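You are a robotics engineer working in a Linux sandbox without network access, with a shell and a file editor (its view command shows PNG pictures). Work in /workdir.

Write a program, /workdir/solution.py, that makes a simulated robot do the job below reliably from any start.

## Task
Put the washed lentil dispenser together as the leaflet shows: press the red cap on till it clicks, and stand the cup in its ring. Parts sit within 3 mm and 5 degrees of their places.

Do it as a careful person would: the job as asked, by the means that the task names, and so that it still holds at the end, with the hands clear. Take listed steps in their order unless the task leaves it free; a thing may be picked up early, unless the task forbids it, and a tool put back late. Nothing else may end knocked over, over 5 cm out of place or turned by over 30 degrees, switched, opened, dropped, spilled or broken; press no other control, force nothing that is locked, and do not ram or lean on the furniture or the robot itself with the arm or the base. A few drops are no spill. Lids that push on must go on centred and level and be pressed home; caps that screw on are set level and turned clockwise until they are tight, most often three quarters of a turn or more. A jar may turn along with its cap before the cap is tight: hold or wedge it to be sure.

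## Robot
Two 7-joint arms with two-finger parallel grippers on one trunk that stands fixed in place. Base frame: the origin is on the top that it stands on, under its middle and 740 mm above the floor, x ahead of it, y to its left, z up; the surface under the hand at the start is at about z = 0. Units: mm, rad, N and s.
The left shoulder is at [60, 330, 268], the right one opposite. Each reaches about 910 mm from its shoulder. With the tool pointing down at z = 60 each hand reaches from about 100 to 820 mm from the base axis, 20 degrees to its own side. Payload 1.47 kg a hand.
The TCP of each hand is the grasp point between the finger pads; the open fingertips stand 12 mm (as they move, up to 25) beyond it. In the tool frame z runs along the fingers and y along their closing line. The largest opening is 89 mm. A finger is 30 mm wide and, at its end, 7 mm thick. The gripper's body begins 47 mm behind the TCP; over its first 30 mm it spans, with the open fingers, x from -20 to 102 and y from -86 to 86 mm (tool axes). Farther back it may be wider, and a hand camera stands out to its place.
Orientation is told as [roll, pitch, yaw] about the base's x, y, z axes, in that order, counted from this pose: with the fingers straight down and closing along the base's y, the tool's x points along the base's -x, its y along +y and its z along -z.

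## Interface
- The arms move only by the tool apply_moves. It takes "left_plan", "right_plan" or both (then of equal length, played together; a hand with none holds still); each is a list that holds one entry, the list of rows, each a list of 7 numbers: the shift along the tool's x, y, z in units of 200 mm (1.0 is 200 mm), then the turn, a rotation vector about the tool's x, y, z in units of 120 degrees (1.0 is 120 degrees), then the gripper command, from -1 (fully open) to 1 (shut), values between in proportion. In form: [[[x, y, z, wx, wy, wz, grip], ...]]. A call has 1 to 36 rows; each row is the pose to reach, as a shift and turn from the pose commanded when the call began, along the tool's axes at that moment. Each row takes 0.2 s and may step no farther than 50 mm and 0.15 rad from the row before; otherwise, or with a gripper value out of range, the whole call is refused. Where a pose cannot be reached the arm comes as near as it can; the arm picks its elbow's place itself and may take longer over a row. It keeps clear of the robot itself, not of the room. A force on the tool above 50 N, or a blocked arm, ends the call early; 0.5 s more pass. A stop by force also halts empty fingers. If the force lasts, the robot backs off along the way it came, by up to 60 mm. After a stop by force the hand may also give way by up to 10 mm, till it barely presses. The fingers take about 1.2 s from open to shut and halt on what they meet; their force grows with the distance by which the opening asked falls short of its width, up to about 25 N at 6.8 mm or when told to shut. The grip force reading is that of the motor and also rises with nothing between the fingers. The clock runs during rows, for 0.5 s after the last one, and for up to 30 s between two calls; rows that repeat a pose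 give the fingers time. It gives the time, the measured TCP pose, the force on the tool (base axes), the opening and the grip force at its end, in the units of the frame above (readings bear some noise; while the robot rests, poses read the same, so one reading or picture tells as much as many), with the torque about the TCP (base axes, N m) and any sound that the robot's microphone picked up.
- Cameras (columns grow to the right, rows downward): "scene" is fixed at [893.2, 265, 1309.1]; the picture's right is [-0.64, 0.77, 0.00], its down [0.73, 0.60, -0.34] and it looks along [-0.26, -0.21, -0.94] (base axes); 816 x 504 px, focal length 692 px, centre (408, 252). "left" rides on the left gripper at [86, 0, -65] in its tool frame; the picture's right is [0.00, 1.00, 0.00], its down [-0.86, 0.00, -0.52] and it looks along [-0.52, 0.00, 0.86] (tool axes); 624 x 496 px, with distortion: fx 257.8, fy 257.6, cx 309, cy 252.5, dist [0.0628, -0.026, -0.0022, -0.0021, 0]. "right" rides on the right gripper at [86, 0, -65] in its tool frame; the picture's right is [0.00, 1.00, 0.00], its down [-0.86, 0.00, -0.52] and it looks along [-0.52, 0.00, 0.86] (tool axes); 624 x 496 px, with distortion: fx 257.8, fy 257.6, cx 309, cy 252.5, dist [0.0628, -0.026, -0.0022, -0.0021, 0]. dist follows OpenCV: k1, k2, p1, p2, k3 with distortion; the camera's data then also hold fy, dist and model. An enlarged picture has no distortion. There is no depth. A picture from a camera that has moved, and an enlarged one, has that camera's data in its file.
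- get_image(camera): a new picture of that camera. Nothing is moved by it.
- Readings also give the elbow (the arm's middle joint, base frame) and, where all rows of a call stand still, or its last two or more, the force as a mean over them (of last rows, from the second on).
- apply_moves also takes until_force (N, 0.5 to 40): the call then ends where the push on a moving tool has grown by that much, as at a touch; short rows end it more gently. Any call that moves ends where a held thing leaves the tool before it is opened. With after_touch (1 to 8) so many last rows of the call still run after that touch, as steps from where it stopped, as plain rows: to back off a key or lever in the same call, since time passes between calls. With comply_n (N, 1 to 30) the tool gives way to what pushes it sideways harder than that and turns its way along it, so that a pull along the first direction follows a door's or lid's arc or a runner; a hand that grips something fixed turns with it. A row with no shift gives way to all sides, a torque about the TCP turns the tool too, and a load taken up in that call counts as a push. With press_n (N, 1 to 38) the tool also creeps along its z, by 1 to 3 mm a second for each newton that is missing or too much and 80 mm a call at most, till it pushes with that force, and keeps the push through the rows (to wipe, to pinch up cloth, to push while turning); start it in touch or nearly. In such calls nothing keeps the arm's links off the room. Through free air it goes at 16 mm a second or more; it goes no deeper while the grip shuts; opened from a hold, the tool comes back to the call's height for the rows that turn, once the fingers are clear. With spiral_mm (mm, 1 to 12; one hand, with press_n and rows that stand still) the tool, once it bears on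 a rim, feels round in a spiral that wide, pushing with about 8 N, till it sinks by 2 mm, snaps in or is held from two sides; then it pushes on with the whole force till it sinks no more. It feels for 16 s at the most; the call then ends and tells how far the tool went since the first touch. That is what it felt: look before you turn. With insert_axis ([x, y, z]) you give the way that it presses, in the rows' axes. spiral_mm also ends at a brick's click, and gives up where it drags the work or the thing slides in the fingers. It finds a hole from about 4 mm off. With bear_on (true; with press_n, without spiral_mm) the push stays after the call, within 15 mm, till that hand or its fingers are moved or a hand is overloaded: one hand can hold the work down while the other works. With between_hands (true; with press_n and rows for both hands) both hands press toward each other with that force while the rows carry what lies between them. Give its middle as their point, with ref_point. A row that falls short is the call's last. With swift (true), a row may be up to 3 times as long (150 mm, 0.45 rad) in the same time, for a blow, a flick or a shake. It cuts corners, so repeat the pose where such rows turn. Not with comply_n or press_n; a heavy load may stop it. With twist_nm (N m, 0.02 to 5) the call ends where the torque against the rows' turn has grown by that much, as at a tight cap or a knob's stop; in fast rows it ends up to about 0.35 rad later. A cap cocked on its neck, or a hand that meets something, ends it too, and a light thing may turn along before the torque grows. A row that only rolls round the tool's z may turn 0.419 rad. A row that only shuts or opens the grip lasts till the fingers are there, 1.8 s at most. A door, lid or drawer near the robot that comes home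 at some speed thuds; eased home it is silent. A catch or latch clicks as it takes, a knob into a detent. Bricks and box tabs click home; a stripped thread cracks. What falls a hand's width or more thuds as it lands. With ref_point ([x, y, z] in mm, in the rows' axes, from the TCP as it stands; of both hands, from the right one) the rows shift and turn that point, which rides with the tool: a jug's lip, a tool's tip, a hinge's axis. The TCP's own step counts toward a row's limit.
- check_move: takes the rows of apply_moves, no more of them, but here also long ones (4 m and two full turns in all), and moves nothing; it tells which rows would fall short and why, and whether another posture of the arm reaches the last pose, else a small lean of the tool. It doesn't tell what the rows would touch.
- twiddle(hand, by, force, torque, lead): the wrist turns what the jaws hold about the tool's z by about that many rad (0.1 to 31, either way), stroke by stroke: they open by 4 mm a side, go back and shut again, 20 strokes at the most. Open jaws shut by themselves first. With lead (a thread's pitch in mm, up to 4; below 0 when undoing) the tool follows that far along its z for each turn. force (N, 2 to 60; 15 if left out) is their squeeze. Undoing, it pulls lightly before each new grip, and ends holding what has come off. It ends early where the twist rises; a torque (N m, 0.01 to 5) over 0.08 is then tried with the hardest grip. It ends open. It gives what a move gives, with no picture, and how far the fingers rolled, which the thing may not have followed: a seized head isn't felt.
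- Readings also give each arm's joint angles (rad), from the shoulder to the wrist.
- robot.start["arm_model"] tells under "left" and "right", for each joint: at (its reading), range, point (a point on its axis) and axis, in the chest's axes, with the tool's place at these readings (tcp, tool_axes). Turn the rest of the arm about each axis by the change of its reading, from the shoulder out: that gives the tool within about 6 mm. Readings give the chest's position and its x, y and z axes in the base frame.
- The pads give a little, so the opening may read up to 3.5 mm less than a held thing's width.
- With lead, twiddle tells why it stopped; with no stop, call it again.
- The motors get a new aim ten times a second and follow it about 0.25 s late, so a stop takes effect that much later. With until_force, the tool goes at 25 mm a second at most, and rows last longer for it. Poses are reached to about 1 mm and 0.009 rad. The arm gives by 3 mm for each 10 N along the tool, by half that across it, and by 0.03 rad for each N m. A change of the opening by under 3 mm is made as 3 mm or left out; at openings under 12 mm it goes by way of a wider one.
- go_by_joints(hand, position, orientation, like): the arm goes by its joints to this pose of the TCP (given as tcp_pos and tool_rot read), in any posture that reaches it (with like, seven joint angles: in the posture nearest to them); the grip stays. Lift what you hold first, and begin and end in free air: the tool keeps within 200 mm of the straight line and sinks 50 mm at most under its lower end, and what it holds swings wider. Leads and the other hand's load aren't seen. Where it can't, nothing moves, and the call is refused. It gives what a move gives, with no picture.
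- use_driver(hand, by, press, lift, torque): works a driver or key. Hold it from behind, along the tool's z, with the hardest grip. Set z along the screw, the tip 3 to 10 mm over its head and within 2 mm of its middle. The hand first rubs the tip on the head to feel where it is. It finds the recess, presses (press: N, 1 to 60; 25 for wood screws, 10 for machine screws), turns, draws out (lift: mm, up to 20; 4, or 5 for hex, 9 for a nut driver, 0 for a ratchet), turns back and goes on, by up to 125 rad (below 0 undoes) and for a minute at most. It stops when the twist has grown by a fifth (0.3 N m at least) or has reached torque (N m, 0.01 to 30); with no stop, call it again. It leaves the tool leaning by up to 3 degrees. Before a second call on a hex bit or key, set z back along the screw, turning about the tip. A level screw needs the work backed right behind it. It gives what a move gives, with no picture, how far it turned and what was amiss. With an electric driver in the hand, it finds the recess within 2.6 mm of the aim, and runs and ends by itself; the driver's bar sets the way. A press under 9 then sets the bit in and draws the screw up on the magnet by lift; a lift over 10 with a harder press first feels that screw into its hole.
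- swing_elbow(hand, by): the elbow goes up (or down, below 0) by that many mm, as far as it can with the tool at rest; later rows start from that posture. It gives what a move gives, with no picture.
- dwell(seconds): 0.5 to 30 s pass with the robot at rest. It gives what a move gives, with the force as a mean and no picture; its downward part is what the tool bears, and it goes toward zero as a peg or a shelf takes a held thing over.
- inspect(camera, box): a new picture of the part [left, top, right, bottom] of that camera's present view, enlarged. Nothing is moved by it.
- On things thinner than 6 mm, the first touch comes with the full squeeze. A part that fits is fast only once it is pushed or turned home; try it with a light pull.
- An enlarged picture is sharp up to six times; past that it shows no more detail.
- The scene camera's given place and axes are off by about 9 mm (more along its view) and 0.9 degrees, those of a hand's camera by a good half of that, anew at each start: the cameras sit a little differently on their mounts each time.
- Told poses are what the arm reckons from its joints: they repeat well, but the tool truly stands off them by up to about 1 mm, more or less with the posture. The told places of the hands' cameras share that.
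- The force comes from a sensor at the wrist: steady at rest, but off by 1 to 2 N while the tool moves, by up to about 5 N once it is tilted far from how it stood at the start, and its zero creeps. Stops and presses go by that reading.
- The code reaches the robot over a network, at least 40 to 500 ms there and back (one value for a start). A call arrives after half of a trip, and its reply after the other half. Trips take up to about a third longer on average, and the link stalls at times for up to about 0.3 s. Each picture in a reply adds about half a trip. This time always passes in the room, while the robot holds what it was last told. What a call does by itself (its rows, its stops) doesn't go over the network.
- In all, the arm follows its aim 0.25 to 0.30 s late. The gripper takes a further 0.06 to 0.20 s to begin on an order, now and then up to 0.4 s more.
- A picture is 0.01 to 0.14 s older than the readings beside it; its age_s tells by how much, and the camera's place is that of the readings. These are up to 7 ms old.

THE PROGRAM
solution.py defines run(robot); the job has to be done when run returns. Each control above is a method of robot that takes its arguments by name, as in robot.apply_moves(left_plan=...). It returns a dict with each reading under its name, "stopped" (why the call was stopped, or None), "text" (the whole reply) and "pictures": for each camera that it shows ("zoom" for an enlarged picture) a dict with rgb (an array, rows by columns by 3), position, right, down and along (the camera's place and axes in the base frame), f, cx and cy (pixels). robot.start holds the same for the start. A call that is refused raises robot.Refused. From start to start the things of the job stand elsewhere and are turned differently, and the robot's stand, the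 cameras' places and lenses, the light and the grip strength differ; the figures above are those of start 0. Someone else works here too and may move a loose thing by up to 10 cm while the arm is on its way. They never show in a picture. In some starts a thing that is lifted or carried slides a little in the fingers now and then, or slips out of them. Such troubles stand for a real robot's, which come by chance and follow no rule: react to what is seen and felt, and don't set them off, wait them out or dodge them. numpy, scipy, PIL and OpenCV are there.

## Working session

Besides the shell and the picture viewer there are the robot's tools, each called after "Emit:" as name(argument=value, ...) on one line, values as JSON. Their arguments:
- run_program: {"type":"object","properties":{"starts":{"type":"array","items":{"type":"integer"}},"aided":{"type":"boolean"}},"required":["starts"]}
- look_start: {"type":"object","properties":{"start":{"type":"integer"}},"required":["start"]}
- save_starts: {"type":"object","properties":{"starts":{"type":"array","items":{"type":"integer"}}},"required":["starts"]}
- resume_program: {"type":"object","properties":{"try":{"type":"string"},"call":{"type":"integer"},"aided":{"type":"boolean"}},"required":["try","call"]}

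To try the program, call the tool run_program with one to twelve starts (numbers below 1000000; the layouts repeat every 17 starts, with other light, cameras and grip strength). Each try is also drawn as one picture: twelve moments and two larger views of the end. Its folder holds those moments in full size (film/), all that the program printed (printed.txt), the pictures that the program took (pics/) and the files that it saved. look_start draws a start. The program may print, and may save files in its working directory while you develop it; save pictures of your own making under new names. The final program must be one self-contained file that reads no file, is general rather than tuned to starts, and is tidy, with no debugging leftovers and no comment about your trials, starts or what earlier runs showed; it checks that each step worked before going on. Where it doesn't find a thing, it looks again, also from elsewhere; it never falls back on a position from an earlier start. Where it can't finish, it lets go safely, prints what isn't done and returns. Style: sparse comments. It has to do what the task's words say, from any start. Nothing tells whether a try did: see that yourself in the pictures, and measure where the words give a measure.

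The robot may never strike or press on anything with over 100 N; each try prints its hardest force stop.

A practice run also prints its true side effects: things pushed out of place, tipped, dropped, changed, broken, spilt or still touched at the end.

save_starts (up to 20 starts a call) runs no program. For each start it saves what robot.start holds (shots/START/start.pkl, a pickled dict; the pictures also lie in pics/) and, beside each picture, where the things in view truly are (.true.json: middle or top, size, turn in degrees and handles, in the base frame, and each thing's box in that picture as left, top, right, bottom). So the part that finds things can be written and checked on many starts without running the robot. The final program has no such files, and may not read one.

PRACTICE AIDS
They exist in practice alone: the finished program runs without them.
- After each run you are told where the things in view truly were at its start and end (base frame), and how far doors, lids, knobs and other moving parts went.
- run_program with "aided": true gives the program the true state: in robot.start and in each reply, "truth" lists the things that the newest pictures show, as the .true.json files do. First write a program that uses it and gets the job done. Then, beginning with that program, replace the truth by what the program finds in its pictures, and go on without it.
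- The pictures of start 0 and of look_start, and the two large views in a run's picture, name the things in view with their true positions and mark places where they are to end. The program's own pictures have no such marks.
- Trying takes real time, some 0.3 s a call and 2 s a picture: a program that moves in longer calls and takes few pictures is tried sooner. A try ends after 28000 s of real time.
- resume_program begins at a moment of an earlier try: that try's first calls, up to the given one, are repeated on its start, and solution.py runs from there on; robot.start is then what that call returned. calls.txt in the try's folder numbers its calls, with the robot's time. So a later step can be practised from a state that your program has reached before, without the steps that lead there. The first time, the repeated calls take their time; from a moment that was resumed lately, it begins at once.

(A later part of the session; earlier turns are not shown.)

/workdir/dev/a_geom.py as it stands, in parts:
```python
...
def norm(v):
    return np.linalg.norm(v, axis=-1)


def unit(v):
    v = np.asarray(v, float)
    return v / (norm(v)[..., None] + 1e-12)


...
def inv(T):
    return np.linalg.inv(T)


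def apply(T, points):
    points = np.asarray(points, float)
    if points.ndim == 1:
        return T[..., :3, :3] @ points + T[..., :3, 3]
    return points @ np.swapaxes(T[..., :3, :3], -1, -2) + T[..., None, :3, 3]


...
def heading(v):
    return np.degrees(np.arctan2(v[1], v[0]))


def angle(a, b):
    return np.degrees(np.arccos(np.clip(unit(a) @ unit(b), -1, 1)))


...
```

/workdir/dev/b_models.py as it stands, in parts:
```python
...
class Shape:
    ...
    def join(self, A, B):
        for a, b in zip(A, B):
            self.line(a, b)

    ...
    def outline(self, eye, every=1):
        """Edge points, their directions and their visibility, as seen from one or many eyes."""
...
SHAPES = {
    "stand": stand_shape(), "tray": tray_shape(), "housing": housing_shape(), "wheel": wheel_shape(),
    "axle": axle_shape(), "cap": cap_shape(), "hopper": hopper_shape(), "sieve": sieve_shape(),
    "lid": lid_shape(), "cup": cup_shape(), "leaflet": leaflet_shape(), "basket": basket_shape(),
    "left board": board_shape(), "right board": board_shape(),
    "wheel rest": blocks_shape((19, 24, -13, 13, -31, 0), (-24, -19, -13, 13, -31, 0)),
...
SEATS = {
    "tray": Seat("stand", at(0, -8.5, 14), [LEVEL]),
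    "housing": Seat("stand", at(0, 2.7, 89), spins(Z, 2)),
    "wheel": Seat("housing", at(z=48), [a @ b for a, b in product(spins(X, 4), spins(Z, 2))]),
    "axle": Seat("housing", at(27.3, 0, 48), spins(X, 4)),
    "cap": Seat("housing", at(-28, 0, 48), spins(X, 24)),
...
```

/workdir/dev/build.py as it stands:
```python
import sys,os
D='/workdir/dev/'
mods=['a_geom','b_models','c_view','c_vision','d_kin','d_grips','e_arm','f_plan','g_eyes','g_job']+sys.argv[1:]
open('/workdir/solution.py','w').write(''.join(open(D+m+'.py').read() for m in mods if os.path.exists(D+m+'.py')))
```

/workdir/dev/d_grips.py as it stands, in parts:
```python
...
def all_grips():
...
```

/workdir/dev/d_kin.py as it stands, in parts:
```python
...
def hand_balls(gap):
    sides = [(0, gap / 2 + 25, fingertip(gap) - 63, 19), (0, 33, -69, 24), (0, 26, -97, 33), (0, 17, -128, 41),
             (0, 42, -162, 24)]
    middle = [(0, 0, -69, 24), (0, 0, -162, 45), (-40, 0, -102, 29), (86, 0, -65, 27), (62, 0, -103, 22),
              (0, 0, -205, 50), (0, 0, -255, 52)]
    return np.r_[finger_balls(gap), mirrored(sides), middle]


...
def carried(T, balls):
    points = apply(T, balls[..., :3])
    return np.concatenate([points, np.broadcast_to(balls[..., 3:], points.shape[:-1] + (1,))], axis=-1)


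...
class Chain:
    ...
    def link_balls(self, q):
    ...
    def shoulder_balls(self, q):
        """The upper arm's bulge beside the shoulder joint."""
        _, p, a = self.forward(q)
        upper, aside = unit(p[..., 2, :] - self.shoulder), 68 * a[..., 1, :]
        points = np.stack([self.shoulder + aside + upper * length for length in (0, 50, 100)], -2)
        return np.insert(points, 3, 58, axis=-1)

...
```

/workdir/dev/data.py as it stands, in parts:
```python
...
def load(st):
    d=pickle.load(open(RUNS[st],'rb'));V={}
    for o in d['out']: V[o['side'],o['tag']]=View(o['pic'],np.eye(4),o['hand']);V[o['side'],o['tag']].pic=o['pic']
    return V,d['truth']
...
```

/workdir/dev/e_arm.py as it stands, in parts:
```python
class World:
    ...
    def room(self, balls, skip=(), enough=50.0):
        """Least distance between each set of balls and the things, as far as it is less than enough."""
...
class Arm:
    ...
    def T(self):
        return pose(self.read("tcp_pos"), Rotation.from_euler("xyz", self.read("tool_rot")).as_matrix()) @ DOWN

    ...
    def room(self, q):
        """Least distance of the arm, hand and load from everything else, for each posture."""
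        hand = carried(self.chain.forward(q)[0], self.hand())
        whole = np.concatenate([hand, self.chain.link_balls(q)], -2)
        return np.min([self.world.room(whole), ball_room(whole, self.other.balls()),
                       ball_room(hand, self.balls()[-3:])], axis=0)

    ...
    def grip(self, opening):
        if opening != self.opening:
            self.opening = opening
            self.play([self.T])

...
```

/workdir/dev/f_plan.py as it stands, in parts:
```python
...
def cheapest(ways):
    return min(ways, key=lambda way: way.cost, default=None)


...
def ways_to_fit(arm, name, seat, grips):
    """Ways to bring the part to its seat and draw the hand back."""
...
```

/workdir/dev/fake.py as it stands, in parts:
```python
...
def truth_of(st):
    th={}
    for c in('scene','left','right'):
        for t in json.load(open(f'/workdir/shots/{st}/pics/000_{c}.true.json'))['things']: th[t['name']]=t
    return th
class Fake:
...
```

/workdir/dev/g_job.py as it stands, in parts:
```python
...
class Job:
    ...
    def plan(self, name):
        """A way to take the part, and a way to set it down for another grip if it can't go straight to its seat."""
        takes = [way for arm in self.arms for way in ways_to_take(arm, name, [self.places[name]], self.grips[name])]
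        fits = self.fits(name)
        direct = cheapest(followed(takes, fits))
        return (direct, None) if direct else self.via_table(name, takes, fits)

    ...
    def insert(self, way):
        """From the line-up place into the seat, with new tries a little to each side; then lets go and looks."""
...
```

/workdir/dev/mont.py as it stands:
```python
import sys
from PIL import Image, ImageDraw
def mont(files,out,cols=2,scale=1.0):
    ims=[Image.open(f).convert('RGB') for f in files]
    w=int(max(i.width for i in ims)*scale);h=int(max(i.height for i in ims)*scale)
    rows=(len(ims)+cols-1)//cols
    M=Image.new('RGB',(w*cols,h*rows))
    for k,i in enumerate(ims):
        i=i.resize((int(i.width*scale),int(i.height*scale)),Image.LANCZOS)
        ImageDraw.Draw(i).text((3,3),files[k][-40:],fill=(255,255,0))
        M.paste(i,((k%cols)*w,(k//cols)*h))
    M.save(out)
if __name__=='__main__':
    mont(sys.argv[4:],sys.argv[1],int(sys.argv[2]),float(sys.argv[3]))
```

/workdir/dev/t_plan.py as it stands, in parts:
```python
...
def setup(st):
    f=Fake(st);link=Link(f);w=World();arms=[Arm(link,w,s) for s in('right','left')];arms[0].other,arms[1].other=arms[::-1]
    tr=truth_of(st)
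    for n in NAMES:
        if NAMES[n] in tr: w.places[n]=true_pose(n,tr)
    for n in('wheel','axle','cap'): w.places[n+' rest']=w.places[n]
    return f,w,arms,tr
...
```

```bash
cd /workdir; W=135 dev/lg 034_start10 48 400 | grep -v "move.*{}" | head -90
```

```text
51   move right 10 {'until_force': 5} -> 468.3,49.2,286.8 F 0,0.3,2.8 gap 23.6 
51 entered lid [ 0.  -0.1  1.2]
56 see stand  q 0.61 seen 0.20 d 0.1,-0.1,-0.1|0,0.1,0 err 0.7,-0.7,-0.4 y 19.0/19 t 0.1/0
57 see sieve  q 0.00 seen 0.00 d 0,0,0|0,0,0 err 1,0.4,-1.4 y 18.4/18 t 0.4/0
57 see lid  q 0.55 seen 0.55 d -0.8,0.6,-0.2|-0.2,0,0.1 err -0.1,-0.2,0.3 y 108.2/18 t 0.5/0
57 confirm lid -1,0.6,1.2|-0.1,0.1,-0.2
57 STATE ['tray', 'housing', 'wheel', 'axle', 'cap', 'hopper', 'sieve', 'lid'] ('lid',)
57 PLAN cup right cost 3.1 grip [  0.  -78.6  49. ] z [ 0.   0.3 -0.9] lean 33 DOWN None
62 see cup  q 0.71 seen 0.83 d -2.7,5,1.3|0.4,0.1,0.6 err 0.3,2.1,-0.6 y 7.5/7 t 13.0/13
65 see cup  q 0.70 seen 0.73 d -0.6,1,0.1|0,-0.1,0.3 err -0.1,3.2,-0.5 y 7.8/7 t 13.0/13
68 see cup  q 0.71 seen 0.54 d -0.1,0.7,0.5|0,0.6,-0.2 err -0.1,3.9,0 y 7.6/7 t 13.0/13
72   move right 12 {'until_force': 6} -> 672.9,78.5,48.4 F -0.2,0.6,0.7 gap 22.0 stopped in row 11 (right hand): the arm was blocked (u
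72   STOP apply_moves stopped in row 11 (right hand): the arm was blocked (upper arm on something outside); the commanded pose is now t
72 PRINT cup: the fingers met something on their way to the cup
73   move right 4 {'until_force': 12} -> 673,66.7,65.9 F -0.2,0.6,0.7 gap 22.0 
76 PLAN cup right cost 3.2 grip [  0.  -78.6  49. ] z [ 0.   0.3 -0.9] lean 33 DOWN None
79 see cup  q 0.71 seen 0.83 d 0.5,-1.3,-0.8|0.1,-0.5,-0.2 err 0.1,2.5,-0.8 y 7.4/7 t 13.1/13
82 see cup  q 0.68 seen 0.72 d -0.4,0.6,0.3|-0.1,-0.1,0.3 err -0.1,3.1,-0.5 y 7.8/7 t 13.0/13
85 see cup  q 0.72 seen 0.54 d -0.1,0.7,0.5|0,0.7,0 err 0,3.8,0 y 7.7/7 t 13.0/13
89   move right 12 {'until_force': 6} -> 671.5,84.7,36.6 F -0.1,0.6,0.7 gap 22.0 
91 see cup  q 0.72 seen 0.49 d 0.3,-0.4,0.5|-0.1,0,-0.4 err 0.1,3.5,0.6 y 7.4/7 t 12.9/13
96 see cup held q 0.75 seen 0.12 d 0.2,0.1,0|0.3,-0.2,0.4 err -0.1,2.8,0.6 y 7.8/8 t 13.2/12
96 slides 0.55 0.56 0.22 0.23 0.36 0.25 0.76 0.35 0.20 0.41 0.42 0.13 -> err -2.4,16.1,1.8 y 7.7/8 t 13.4/12
101 see cup held q 0.79 seen 0.06 d -0.3,-0.1,0.9|1.2,0,-0.4 err -6,15.3,-1.9 y 18.7/19 t 1.3/1
102 see stand  q 0.52 seen 0.32 d 0.1,1.4,0|0.1,-0.1,-0.1 err 0.7,0.7,-0.3 y 18.9/19 t 0.3/0
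106 see cup held q 0.76 seen 0.07 d 0,0.3,-1.4|-1.4,-0.5,0.1 err -6,15.9,-2.5 y 18.9/19 t 1.5/2
106 see stand  q 0.55 seen 0.22 d -0.8,1.2,0.3|0,-0.1,-0.1 err -0.2,1.8,0 y 18.8/19 t 0.4/0
109 see cup held q 0.68 seen 0.07 d -0.2,0.3,-0.1|-0.1,-0.1,-0.2 err -6.6,16.1,-2.1 y 18.7/19 t 0.3/1
109 see stand  q 0.56 seen 0.15 d -1.9,1,-0.2|0,0,-0.1 err -1.2,1.7,-0.5 y 18.8/19 t 0.2/0
114 see cup held q 0.73 seen 0.08 d 0,0.2,0|0.1,0.1,0.2 err -7,16.8,-2.2 y 19.1/19 t 0.4/1
114 see stand  q 0.57 seen 0.15 d -1.9,1.1,-0.1|0,0,-0.1 err -1.3,1.8,-0.4 y 18.8/19 t 0.3/0
118   move right 11 {'until_force': 5} -> 501.1,-35.9,70.1 F 0.4,0.2,1.8 gap 5.3 stopped in row 11 (right hand): the force on the tool 
119   move right 4 {'until_force': 5} -> 500.8,-35.6,69.6 F -0.1,1,1.7 gap 5.3 stopped in row 4 (right hand): the force on the tool cha
119 blocked cup [0.6 0.5 3.4]
122 see cup held q 0.68 seen 0.06 d 0,-0.4,1.1|0.7,0.1,-0.1 err -6.1,15.5,-2.5 y 18.1/19 t 0.5/1
122 see stand  q 0.56 seen 0.15 d -1.9,1.1,-0.1|0,0,-0.1 err -1.2,1.7,-0.4 y 18.8/19 t 0.2/0
127 see cup held q 0.74 seen 0.07 d 0.1,-0.3,0.2|-0.1,0,0.1 err -6,15.5,-2.2 y 18.8/19 t 0.4/1
127 see stand  q 0.57 seen 0.15 d -2.1,0.9,0.1|0,0,-0.1 err -1.5,1.6,-0.3 y 18.8/19 t 0.2/0
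131   move right 12 {'until_force': 5} -> 500.6,-35.1,70.2 F -0.1,0.9,1.9 gap 5.3 stopped in row 12 (right hand): the force on the tool
132   move right 4 {'until_force': 5} -> 500.6,-35.2,70 F -0.1,0.9,1.7 gap 5.3 stopped in row 4 (right hand): the force on the tool cha
132 blocked cup [ 0.4 -0.4  3.6]
135 see cup held q 0.64 seen 0.08 d 0.1,-0.8,0.8|0.6,0.2,-0.2 err -5.5,14.2,-2.3 y 18.3/19 t 0.5/1
135 see stand  q 0.55 seen 0.15 d -2,0.9,0|0,0,-0.1 err -1.3,1.6,-0.3 y 18.8/19 t 0.3/0
140 see cup held q 0.71 seen 0.07 d 0.3,-0.3,-0.1|-0.2,0.1,0.3 err -5.4,13.6,-2.3 y 19.1/19 t 0.2/1
140 see stand  q 0.54 seen 0.15 d -1.9,1,-0.1|0,0,-0.1 err -1.2,1.7,-0.5 y 18.8/19 t 0.3/0
144   move right 12 {'until_force': 5} -> 500.7,-33.8,69.9 F -0.2,0.6,1.7 gap 4.7 stopped in row 12 (right hand): the force on the tool
145   move right 4 {'until_force': 5} -> 499.9,-33,70 F 0.2,1.2,1.4 gap 5.3 stopped in row 4 (right hand): the force on the tool change
145 blocked cup [0.8 0.3 3.6]
148 see cup held q 0.65 seen 0.06 d 0.1,-0.4,0.9|0.5,0.1,-0.1 err -5.3,13.2,-1.8 y 18.7/19 t 0.9/1
148 see stand  q 0.56 seen 0.15 d -2,1.1,0|0,0,-0.1 err -1.3,1.8,-0.3 y 18.8/19 t 0.3/0
153 see cup held q 0.68 seen 0.07 d 0.2,-0.5,0.1|-0.1,0.1,0.1 err -4.8,13,-1.9 y 19.3/19 t 0.3/1
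153 see stand  q 0.55 seen 0.15 d -1.8,1,0|0,0,-0.1 err -1.1,1.7,-0.3 y 18.8/19 t 0.3/0
157   move right 10 {'until_force': 5} -> 498.2,-31.8,70.4 F 0.4,0.5,1 gap 4.7 stopped in row 10 (right hand): the force on the tool ch
158   move right 4 {'until_force': 5} -> 497.4,-31.7,70.6 F 0.3,1,1.7 gap 4.7 stopped in row 4 (right hand): the force on the tool chan
158 blocked cup [-0.8  0.8  4.1]
161 see cup held q 0.71 seen 0.08 d 0.2,-0.4,0.1|0.1,0.1,0.3 err -5.1,12.5,-1.6 y 19.4/19 t 0.3/1
161 see stand  q 0.55 seen 0.15 d -1.6,1,-0.2|0,0,-0.1 err -0.9,1.7,-0.5 y 18.8/19 t 0.3/0
166 see cup held q 0.69 seen 0.06 d -0.1,-0.4,0|0.6,0,-0.2 err -5.2,11.7,-2.1 y 18.7/19 t 0.6/1
166 see stand  q 0.56 seen 0.15 d -1.9,0.9,-0.1|0,0,0 err -1.2,1.5,-0.4 y 18.8/19 t 0.3/0
170   move right 11 {'until_force': 5} -> 498.3,-28.7,71.5 F 0.1,1,0.9 gap 4.7 stopped in row 11 (right hand): the force on the tool ch
171   move right 4 {'until_force': 5} -> 498.4,-29.8,71.4 F 0.3,1.2,1.8 gap 4.7 stopped in row 4 (right hand): the force on the tool ch
171 blocked cup [0.1 0.9 3.9]
174 see cup held q 0.72 seen 0.06 d 0.1,-0.4,-0.2|-0.6,-0.2,0.1 err -4.3,11.3,-1.8 y 19.5/19 t 1.4/2
174 see stand  q 0.54 seen 0.15 d -0.8,0.3,0.6|0,0,-0.1 err -0.2,1,0.2 y 18.8/19 t 0.2/0
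179 see cup held q 0.71 seen 0.06 d 0.1,-0.3,0.2|-0.1,0.1,0.1 err -4.8,11.4,-2.1 y 18.6/18 t 0.5/1
179 see stand  q 0.54 seen 0.15 d -1.8,0.9,-0.2|0,0,-0.1 err -1.2,1.6,-0.5 y 18.8/19 t 0.3/0
184 see cup held q 0.72 seen 0.07 d 0.1,-0.1,0.2|-0.1,0,0.1 err -4.1,11.7,-1 y 19.2/19 t 0.1/1
184 see stand  q 0.57 seen 0.15 d -1.9,1,0|0,0,-0.1 err -1.2,1.7,-0.3 y 18.8/19 t 0.2/0
188   move right 11 {'until_force': 5} -> 498.4,-32.1,70.2 F 0.3,0.4,1.1 gap 4.7 stopped in row 11 (right hand): the force on the tool 
189   move right 4 {'until_force': 5} -> 498.3,-31,70.1 F 0.3,0.6,1.7 gap 4.7 stopped in row 4 (right hand): the force on the tool chan
189 blocked cup [ 0.2 -0.3  4. ]
192 see cup held q 0.69 seen 0.06 d 0,-0.2,-0.2|0.7,0.1,-0.2 err -4,11.4,-2.4 y 18.8/19 t 0.7/1
192 see stand  q 0.56 seen 0.15 d -1.9,0.8,-0.1|0,0,-0.1 err -1.2,1.5,-0.4 y 18.8/19 t 0.3/0
197 see cup held q 0.71 seen 0.06 d 0,-0.1,0.9|1.9,0.6,-0.1 err -4.7,9.6,-2.1 y 18.7/19 t 2.3/1
197 see stand  q 0.55 seen 0.15 d -1.8,0.6,-0.2|0,0,-0.1 err -1.2,1.2,-0.5 y 18.8/19 t 0.3/0
202 see cup held q 0.71 seen 0.05 d 0.1,-0.2,0.5|0.3,0,0 err -4.1,9.4,-2.6 y 19.2/19 t 0.1/3
202 see stand  q 0.57 seen 0.15 d -1.6,0.5,-0.2|0,0,-0.1 err -0.9,1.1,-0.5 y 18.8/19 t 0.2/0
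206   move right 11 {'until_force': 5} -> 498.2,-25.9,72.7 F 0.2,0.6,0.8 gap 4.7 stopped in row 11 (right hand): the force on the tool 
207   move right 4 {'until_force': 5} -> 498.2,-26.1,72.9 F 0.2,0.8,1.3 gap 4.7 stopped in row 4 (right hand): the force on the tool ch
207 blocked cup [0.6 2.1 4.4]
210 see cup held q 0.71 seen 0.06 d 0.1,-0.2,-0.3|-1.7,-0.5,0.1 err -3.7,9.5,-2.3 y 18.8/19 t 2.4/4
210 see stand  q 0.54 seen 0.15 d -1.8,0.5,-0.1|0,0,0 err -1.1,1.2,-0.5 y 18.9/19 t 0.3/0
215 see cup held q 0.68 seen 0.06 d 0.1,-0.2,-0.2|-0.1,0,0 err -3.9,9.8,-2 y 18.9/19 t 0.2/1
215 see stand  q 0.56 seen 0.15 d -1.8,0.7,-0.1|0,0,-0.1 err -1.1,1.4,-0.4 y 18.8/19 t 0.3/0
219   move right 11 {'until_force': 5} -> 498.2,-30.3,71.5 F 0.1,1.1,1.3 gap 4.7 stopped in row 11 (right hand): the force on the tool 
220   move right 4 {'until_force': 5} -> 497.2,-30,70.8 F 0,1,1.7 gap 5.3 stopped in row 4 (right hand): the force on the tool changed 
220 blocked cup [-1.2 -0.2  4.6]
223 see cup held q 0.68 seen 0.06 d 0.1,-0.2,0|0,0,0 err -4.2,10,-2.2 y 18.7/19 t 0.5/2
223 see stand  q 0.55 seen 0.15 d -1.9,0.8,-0.2|0,0,-0.1 err -1.2,1.5,-0.5 y 18.8/19 t 0.3/0
228 see cup held q 0.69 seen 0.06 d -0.1,-0.3,0.5|1.6,0.5,-0.3 err -4.1,9.1,-1.8 y 18.8/19 t 2.0/1
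```

```bash
cd /workdir; W=175 dev/lg 034_start10 236 400 | grep -v "move.*{}" | grep -v "see stand" | sed -n '4,50p'; python - <<'E'
import sys;sys.path.insert(0,'dev')
from fake import *
print(truth_of(10)['portion cup'],truth_of(0)['portion cup'],truth_of(0)['drip tray'],truth_of(10)['dispenser leaflet'])
E
python dev/mont.py view/m.png 3 0.68 runs/034_start10/o00{62,68,91,96}.jpg runs/034_start10/o01{01,09}.jpg
```

```text
240 see cup held q 0.65 seen 0.06 d 0,-0.3,-0.3|-0.4,-0.3,-0.1 err -3.5,8.6,-1.9 y 18.4/19 t 0.8/3
245 see cup held q 0.65 seen 0.06 d 0.1,-0.2,0.5|0.4,0.2,0.1 err -3.3,8,-1.3 y 19.2/19 t 0.5/2
250 see cup held q 0.69 seen 0.06 d 0.2,-0.4,0.1|-0.2,0,0 err -3.8,7.6,-1.2 y 18.7/19 t 0.4/2
254   move right 12 {'until_force': 5} -> 495.4,-25.5,72.3 F 0.7,1.4,1.2 gap 4.7 stopped in row 12 (right hand): the force on the tool changed by as much as was asked; the com
255   move right 4 {'until_force': 5} -> 496,-25.9,72.1 F 0.3,0.8,1.9 gap 4.7 stopped in row 4 (right hand): the force on the tool changed by as much as was asked; the command
255 blocked cup [-0.4  1.   4.4]
256 PRINT cup: the cup does not go in
258   move right 15 {'until_force': 12} -> 417.6,-63.3,83.3 F 0.2,0.6,0.5 gap 4.7 
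259   move right 20 {'until_force': 12} -> 415.6,-65,197.7 F 0.4,0.7,0.4 gap 4.7 
260   move right 1 {'until_force': 12} -> 415.5,-67.3,196.1 F -0.2,0.7,0.4 gap 4.7 
263 see cup held q 0.74 seen 0.07 d 0.1,-0.3,-0.3|-0.3,-0.1,0 err -3.4,7.7,-1.3 y 19.0/19 t 0.3/2
268 see cup held q 0.74 seen 0.06 d 0,-0.2,-1|-1.8,-0.7,-0.1 err -3.8,9.2,-1.6 y 18.9/19 t 1.8/2
271 see cup held q 0.69 seen 0.06 d 0,0,0.3|0,0,0.2 err -3.6,8.5,-1.4 y 18.8/19 t 0.3/1
276 see cup held q 0.65 seen 0.06 d 0,-0.1,0.4|1.6,0.5,0 err -2.8,7.9,-2 y 18.8/19 t 2.3/1
280 see cup held q 0.68 seen 0.07 d 0,0.1,0.3|-0.8,-0.3,0.1 err -3.1,8.6,-1.4 y 18.8/19 t 0.8/2
284   move right 11 {'until_force': 5} -> 496.9,-27.6,70.6 F 0.3,0.6,0.7 gap 4.7 stopped in row 11 (right hand): the force on the tool changed by as much as was asked; the com
285   move right 4 {'until_force': 5} -> 497.2,-27.9,66.2 F -0.1,0.3,3.9 gap 4.7 
285 entered cup [0.2 0.2 0.9]
292 see cup  q 0.61 seen 0.70 d 3.1,-7.3,0.1|-0.8,0,0.8 err -0.3,1.4,-0.6 y 19.8/19 t 0.2/0
292 confirm cup 0.7,-7.6,2.7|0,0.1,1
292 PRINT cup: the cup is not home
296 see cup  q 0.71 seen 0.77 d 0.2,-0.5,0.5|-0.4,-0.2,-0.2 err -0.3,1.1,0.1 y 19.6/19 t 0.3/0
299 see cup  q 0.66 seen 0.62 d -0.2,-0.2,0.1|0.2,-0.1,0 err -0.5,0.8,0.1 y 19.7/19 t 0.4/0
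302 see cup  q 0.59 seen 0.46 d 0.3,0,0.1|0,0,-0.2 err -0.3,0.8,0.2 y 19.5/19 t 0.4/0
306   move right 12 {'until_force': 6} -> 498.6,-30.1,66.6 F 0.4,0.7,1 gap 12.1 
308 see cup  q 0.45 seen 0.37 d -0.6,-0.4,0.1|0.2,-0.4,0.4 err -0.9,0.4,0.3 y 19.9/19 t 0.8/0
312 see cup held q 0.43 seen 0.15 d 0.5,0.4,0.3|-0.1,0,-0.2 err -0.6,0.8,0.9 y 19.7/19 t 0.9/0
313 slides 0.45 0.62 0.31 0.35 0.59 0.24 0.44 0.00 0.26 0.34 0.50 0.24 -> err -3.1,3.8,17.7 y 19.3/19 t 22.6/0
314 PRINT cup: the right hand fell short: None
323 see cup held q 0.69 seen 0.10 d 0,0.2,-0.7|-0.5,-0.3,0 err -38.6,-25.6,33.1 y 122.9/122 t 0.5/81
324   STOP apply_moves stopped in row 5 (right hand): the force on the tool passed its limit at 50 N (the readings are from after the stop); the commanded pose is now the meas
324 PRINT cup: the right hand fell short: stopped in row 5 (right hand): the force on the tool passed its limit at 50 N (the readings are from after the stop); the commanded p
331 see cup held q 0.58 seen 0.10 d -0.1,-0.1,0.1|-0.1,-1,0.5 err -42.8,-4.1,18.9 y 95.1/94 t 0.9/79
332 PRINT cup: the right hand fell short: None
340 see cup held q 0.57 seen 0.04 d 0.8,-0.2,-1.9|0,-0.3,0.3 err -37.9,1.8,-4.3 y 84.7/83 t 0.4/82
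341 PRINT cup: the right hand fell short: None
349 see cup held q 0.67 seen 0.09 d 0.1,-0.3,0.1|-0.2,0.6,-0.2 err -35.7,-12.3,-4.7 y 107.9/105 t 0.6/82
350 PRINT cup: the right hand fell short: None
358 see cup held q 0.66 seen 0.08 d -0.5,0.7,2.7|0.5,0.6,0.1 err -22.8,29.1,-3.1 y 35.5/33 t 0.9/82
359 PRINT cup: the right hand fell short: None
367 see cup held q 0.64 seen 0.14 d 0.4,-0.8,1.8|-0.4,-0.1,0.1 err -15.5,-34.2,-2.8 y 153.1/148 t 0.4/84
368 PRINT cup: the right hand fell short: None
368 do SETBACK the cup could not be fitted
368 Traceback (most recent call last):
368 END
{'name': 'portion cup', 'centre': [663.0, 139.0, 24.0], 'size': [50.0, 100.0, 50.0], 'yaw': 7.0, 'tilt': 13, 'foot_top_z': [-12.0, 60.0], 'box': [408, 301, 465, 329]} {'name': 'portion cup', 'centre': [655.0, 170.0, 34.0], 'size': [50.0, 100.0, 50.0], 'yaw': -6.0, 'tilt': 0, 'foot_top_z': [9.0, 59.0], 'box': [448, 295, 488, 330]} {'name': 'drip tray', 'centre': [606.0, -351.0, 20.0], 'size': [82.0, 104.0, 22.0], 'yaw': -104.0, 'tilt': 0, 'foot_top_z': [9.0, 31.0], 'box': [169, 258, 216, 308]} {'name': 'dispenser leaflet', 'centre': [194.0, -13.0, 133.0], 'size': [420.0, 193.0, 265.0], 'yaw': 90.0, 'tilt': 0, 'foot_top_z': [0.0, 265.0], 'box': [153, -16, 637, 91]}
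```

View /workdir/view/m.png

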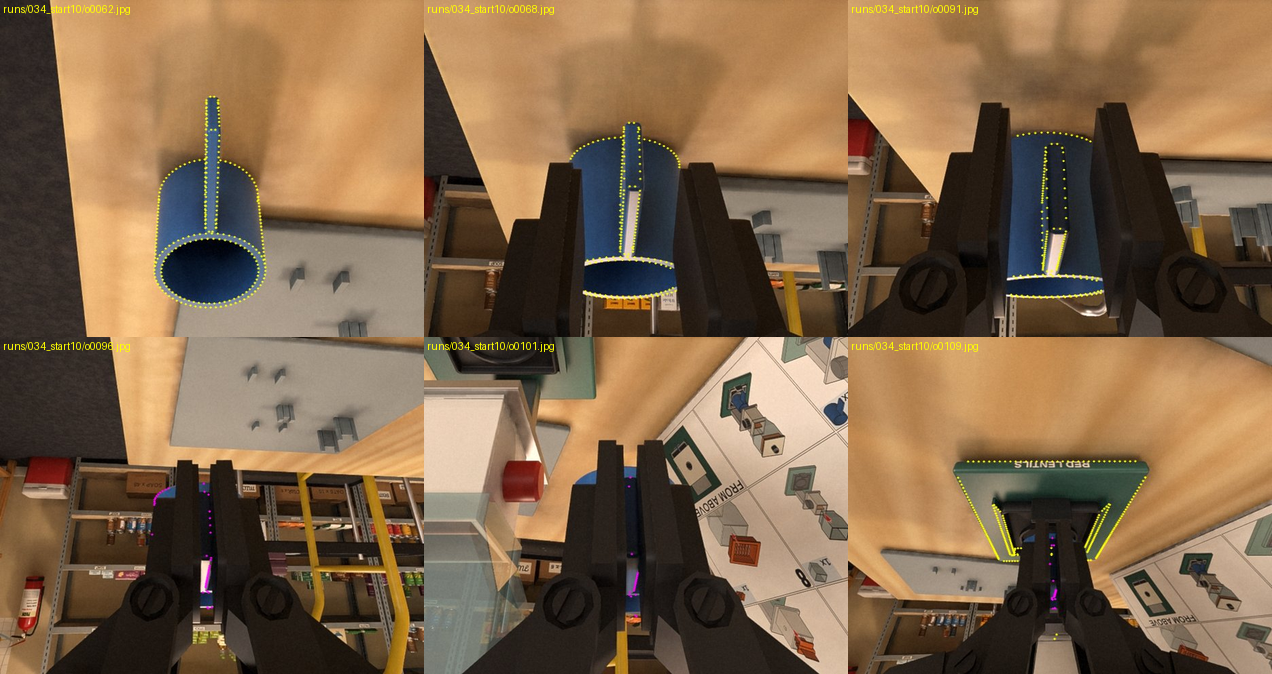

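View /workdir/runs/034_start10/film.png

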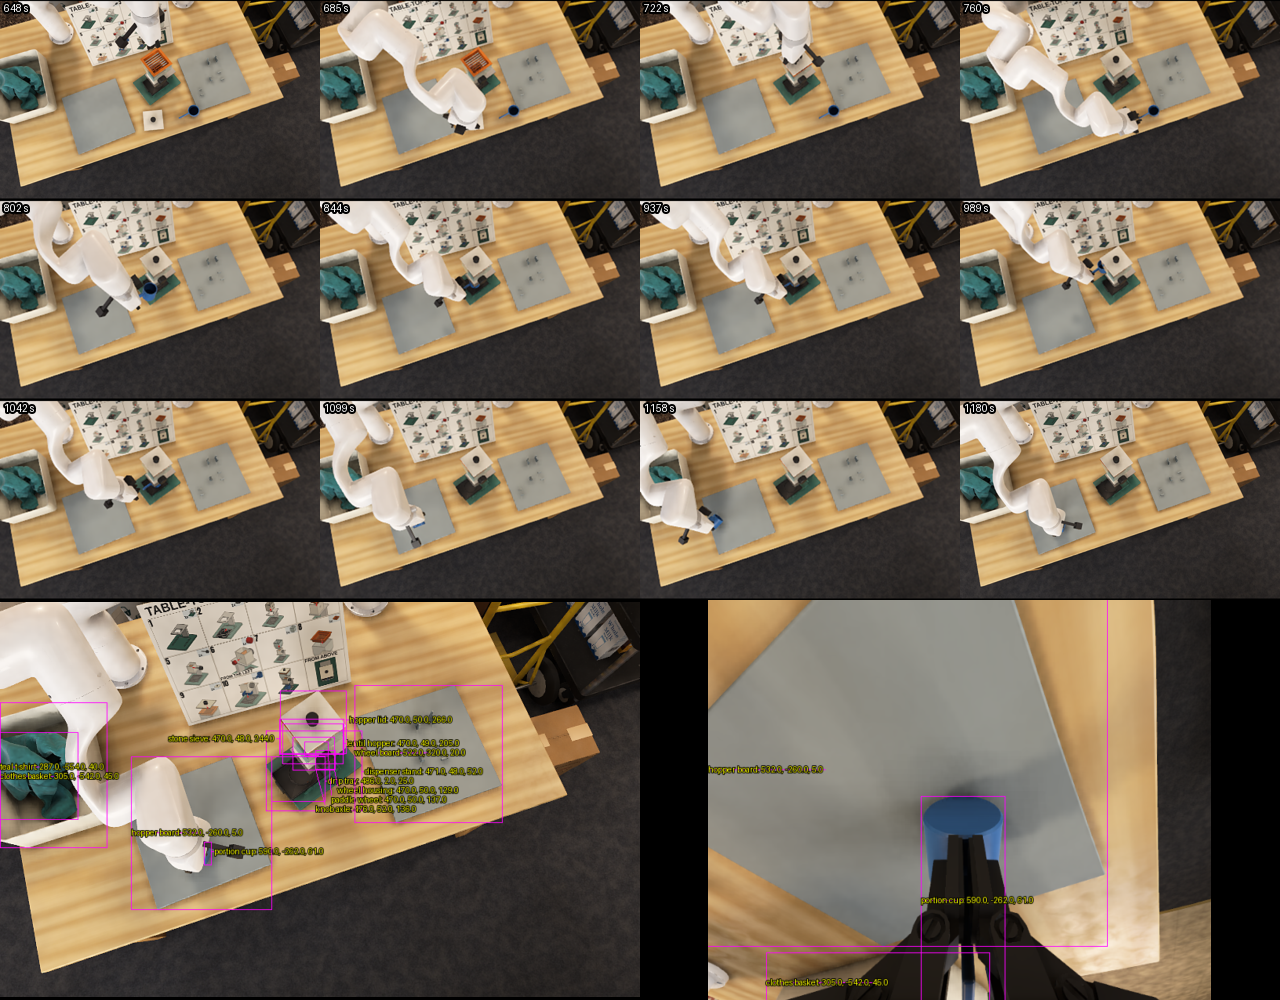

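```bash
cd /workdir/dev; python build.py; cat > t_vis.py <<'E'
from t_plan import *
def sight(name,grip,mount):
    eye=(grip.T@mount)[:3,3];P,_,ok=SHAPES[name].outline(eye)
    b=hand_balls(grip.width);b=carried(grip.T,b[b[:,2]>-60]);tb=b[:,:3]-eye;edge=np.sqrt(np.maximum(norm(tb)**2-(b[:,3]+1.2)**2,0))
    behind=((unit(P-eye)@tb.T>edge)&(norm(P-eye)[:,None]>edge)).any(-1)
    L=apply(inv(grip.T@mount),P);inside=(np.abs(L[:,0]/L[:,2])<1.1)&(np.abs(L[:,1]/L[:,2])<.9)&(L[:,2]>0)
    return (ok&~behind&inside).mean()
if __name__=='__main__':
  G=all_grips();f,w,arms,tr=setup(10);m=arms[0].mount
  for n,gs in G.items(): print(n,np.percentile([sight(n,g,m) for g in gs],[0,10,25,50,100]))
  V={id(g):sight('cup',g,m) for g in G['cup']}
  for st in range(17):
    f,w,arms,tr=setup(st)
    for n in list(SEATS)[:-1]: w.places[n]=w.places[SEATS[n].mate]@SEATS[n].T;w.fitted.append(n)
    seat=w.places['stand']@SEATS['cup'].T;out=[]
    for arm in arms:
        fits=ways_to_fit(arm,'cup',seat,G['cup'])
        for good in(0,1):
            x=cheapest(y for y in fits if (V[id(y.grip)]>.25)==good and (good or 1))
            k=len({id(y.grip) for y in fits if (V[id(y.grip)]>.25)==good})
            out.append('%s%d n%d '%(arm.side[0],good,k)+('%.1f w%d l%d v%.2f'%(x.cost,x.grip.width,angle(-x.tools[0][:3,2],Z),V[id(x.grip)]) if x else ''))
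    print(st,tr['dispenser stand']['centre'][:2],tr['dispenser stand']['yaw'],' | '.join(out),flush=True)
E
OMP_NUM_THREADS=1 python t_vis.py
cat > t_mem.py <<'E'
from t_plan import *
f=Fake(10);j=Job(f);d=pickle.load(open('/workdir/runs/034_start10/state0057.pkl','rb'));j.places.update(d['places']);j.fitted+=d['fitted']
w=j.plan('cup')[0];a=w.arm;print(w.postures,w.tools[2][:3,3],j.places['leaflet'][:3,3],heading(j.places['leaflet'][:3,0]))
for q in w.postures:
    L=a.chain.link_balls(q);S=a.chain.shoulder_balls(q)
    print([round(float(j.world.room(b[None],['unseen'])),0) for b in L],[round(float(j.world.room(b[None],['unseen'])),0) for b in S])
print(L,S)
E
OMP_NUM_THREADS=1 python t_mem.py
```

```text
tray [0.17 0.19 0.21 0.35 0.58]
housing [0.2  0.34 0.46 0.48 0.59]
wheel [0.26 0.31 0.37 0.39 0.54]
axle [0.34 0.36 0.44 0.54 0.72]
cap [0.33 0.41 0.51 0.58 0.65]
hopper [0.67 0.68 0.73 0.8  0.83]
sieve [0.35 0.37 0.52 0.58 0.62]
lid [0.34 0.38 0.38 0.42 0.47]
cup [0.02 0.3  0.39 0.52 0.8 ]
0 [485.0, -23.0] 115.0 r0 n0  | r1 n0  | l0 n6 0.7 w4 l25 v0.11 | l1 n2 0.8 w4 l30 v0.27
1 [453.0, 51.0] -31.0 r0 n6 0.8 w4 l25 v0.11 | r1 n5 1.0 w4 l30 v0.27 | l0 n6 0.6 w4 l30 v0.13 | l1 n5 0.7 w4 l30 v0.27
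2 [451.0, -66.0] 48.0 r0 n6 0.7 w4 l30 v0.13 | r1 n6 0.8 w4 l30 v0.27 | l0 n0  | l1 n0 
3 [515.0, -96.0] -180.0 r0 n6 0.7 w4 l30 v0.13 | r1 n2 0.7 w4 l30 v0.27 | l0 n6 0.5 w4 l25 v0.11 | l1 n6 0.7 w4 l30 v0.27
4 [548.0, -44.0] 66.0 r0 n2 1.2 w4 l20 v0.06 | r1 n0  | l0 n0  | l1 n0 
5 [482.0, 11.0] 87.0 r0 n2 1.9 w4 l20 v0.06 | r1 n0  | l0 n2 1.3 w4 l20 v0.06 | l1 n0 
6 [392.0, -36.0] -138.0 r0 n6 0.6 w4 l30 v0.13 | r1 n4 0.7 w4 l30 v0.27 | l0 n0  | l1 n0 
7 [512.0, -74.0] -143.0 r0 n6 0.6 w4 l25 v0.11 | r1 n5 0.7 w4 l30 v0.27 | l0 n6 0.9 w4 l25 v0.11 | l1 n5 1.0 w4 l30 v0.27
8 [542.0, 36.0] 42.0 r0 n6 0.6 w4 l25 v0.11 | r1 n4 0.7 w4 l30 v0.27 | l0 n0  | l1 n0 
9 [464.0, -79.0] 97.0 r0 n4 0.8 w4 l25 v0.11 | r1 n2 2.4 w4 l30 v0.27 | l0 n0  | l1 n0 
10 [471.0, 48.0] 19.0 r0 n6 0.5 w4 l25 v0.11 | r1 n6 0.7 w4 l30 v0.27 | l0 n4 0.8 w4 l25 v0.11 | l1 n0 
11 [461.0, -77.0] -144.0 r0 n6 0.6 w4 l30 v0.13 | r1 n5 0.7 w4 l30 v0.27 | l0 n6 1.0 w4 l25 v0.11 | l1 n4 1.1 w4 l30 v0.27
12 [529.0, -8.0] 57.0 r0 n6 0.6 w4 l25 v0.11 | r1 n2 1.4 w4 l30 v0.27 | l0 n0  | l1 n0 
13 [439.0, 47.0] -160.0 r0 n2 1.1 w4 l20 v0.06 | r1 n0  | l0 n6 0.6 w4 l25 v0.11 | l1 n5 0.8 w4 l30 v0.27
14 [498.0, 34.0] 60.0 r0 n6 0.6 w4 l25 v0.11 | r1 n2 0.7 w4 l30 v0.27 | l0 n0  | l1 n0 
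15 [449.0, 52.0] -8.0 r0 n6 0.6 w4 l25 v0.11 | r1 n6 0.7 w4 l30 v0.27 | l0 n6 0.6 w4 l30 v0.13 | l1 n2 0.7 w4 l30 v0.27
16 [464.0, 12.0] -158.0 r0 n6 0.6 w4 l25 v0.11 | r1 n2 1.0 w4 l30 v0.27 | l0 n6 0.7 w4 l25 v0.11 | l1 n6 0.8 w4 l30 v0.27
[[0.06 0.87 0.54 1.16 0.16 1.01 1.77]
 [0.06 0.95 0.53 1.22 0.15 0.88 1.72]
 [0.17 1.13 0.51 1.11 0.13 0.79 1.73]
 [0.17 0.93 0.52 1.04 0.13 1.02 1.84]] [672.32  79.16  34.04] [193.6  -13.27  -1.08] 89.80657521314222
[50.0, 50.0, 50.0, 50.0, 50.0, 50.0, 50.0, 50.0] [32.0, 1.0, 20.0]
[50.0, 50.0, 50.0, 50.0, 50.0, 50.0, 50.0, 50.0] [32.0, -2.0, 14.0]
[38.0, 50.0, 50.0, 50.0, 50.0, 50.0, 50.0, 50.0] [40.0, 0.0, -4.0]
[50.0, 50.0, 50.0, 50.0, 50.0, 50.0, 50.0, 50.0] [39.0, 6.0, 12.0]
[[ 176.35 -309.99  355.11   70.  ]
 [ 246.08 -298.05  407.32   70.  ]
 [ 314.75 -259.69  405.53   85.  ]
 [ 399.04 -237.91  453.74   65.  ]
 [ 452.67 -198.14  432.73   58.  ]
 [ 506.3  -158.36  411.72   58.  ]
 [ 559.93 -118.58  390.72   64.  ]
 [ 613.56  -78.8   369.71   74.  ]] [[  48.67 -262.85  268.1    58.  ]
 [  88.33 -256.06  297.79   58.  ]
 [ 127.98 -249.28  327.48   58.  ]]
```

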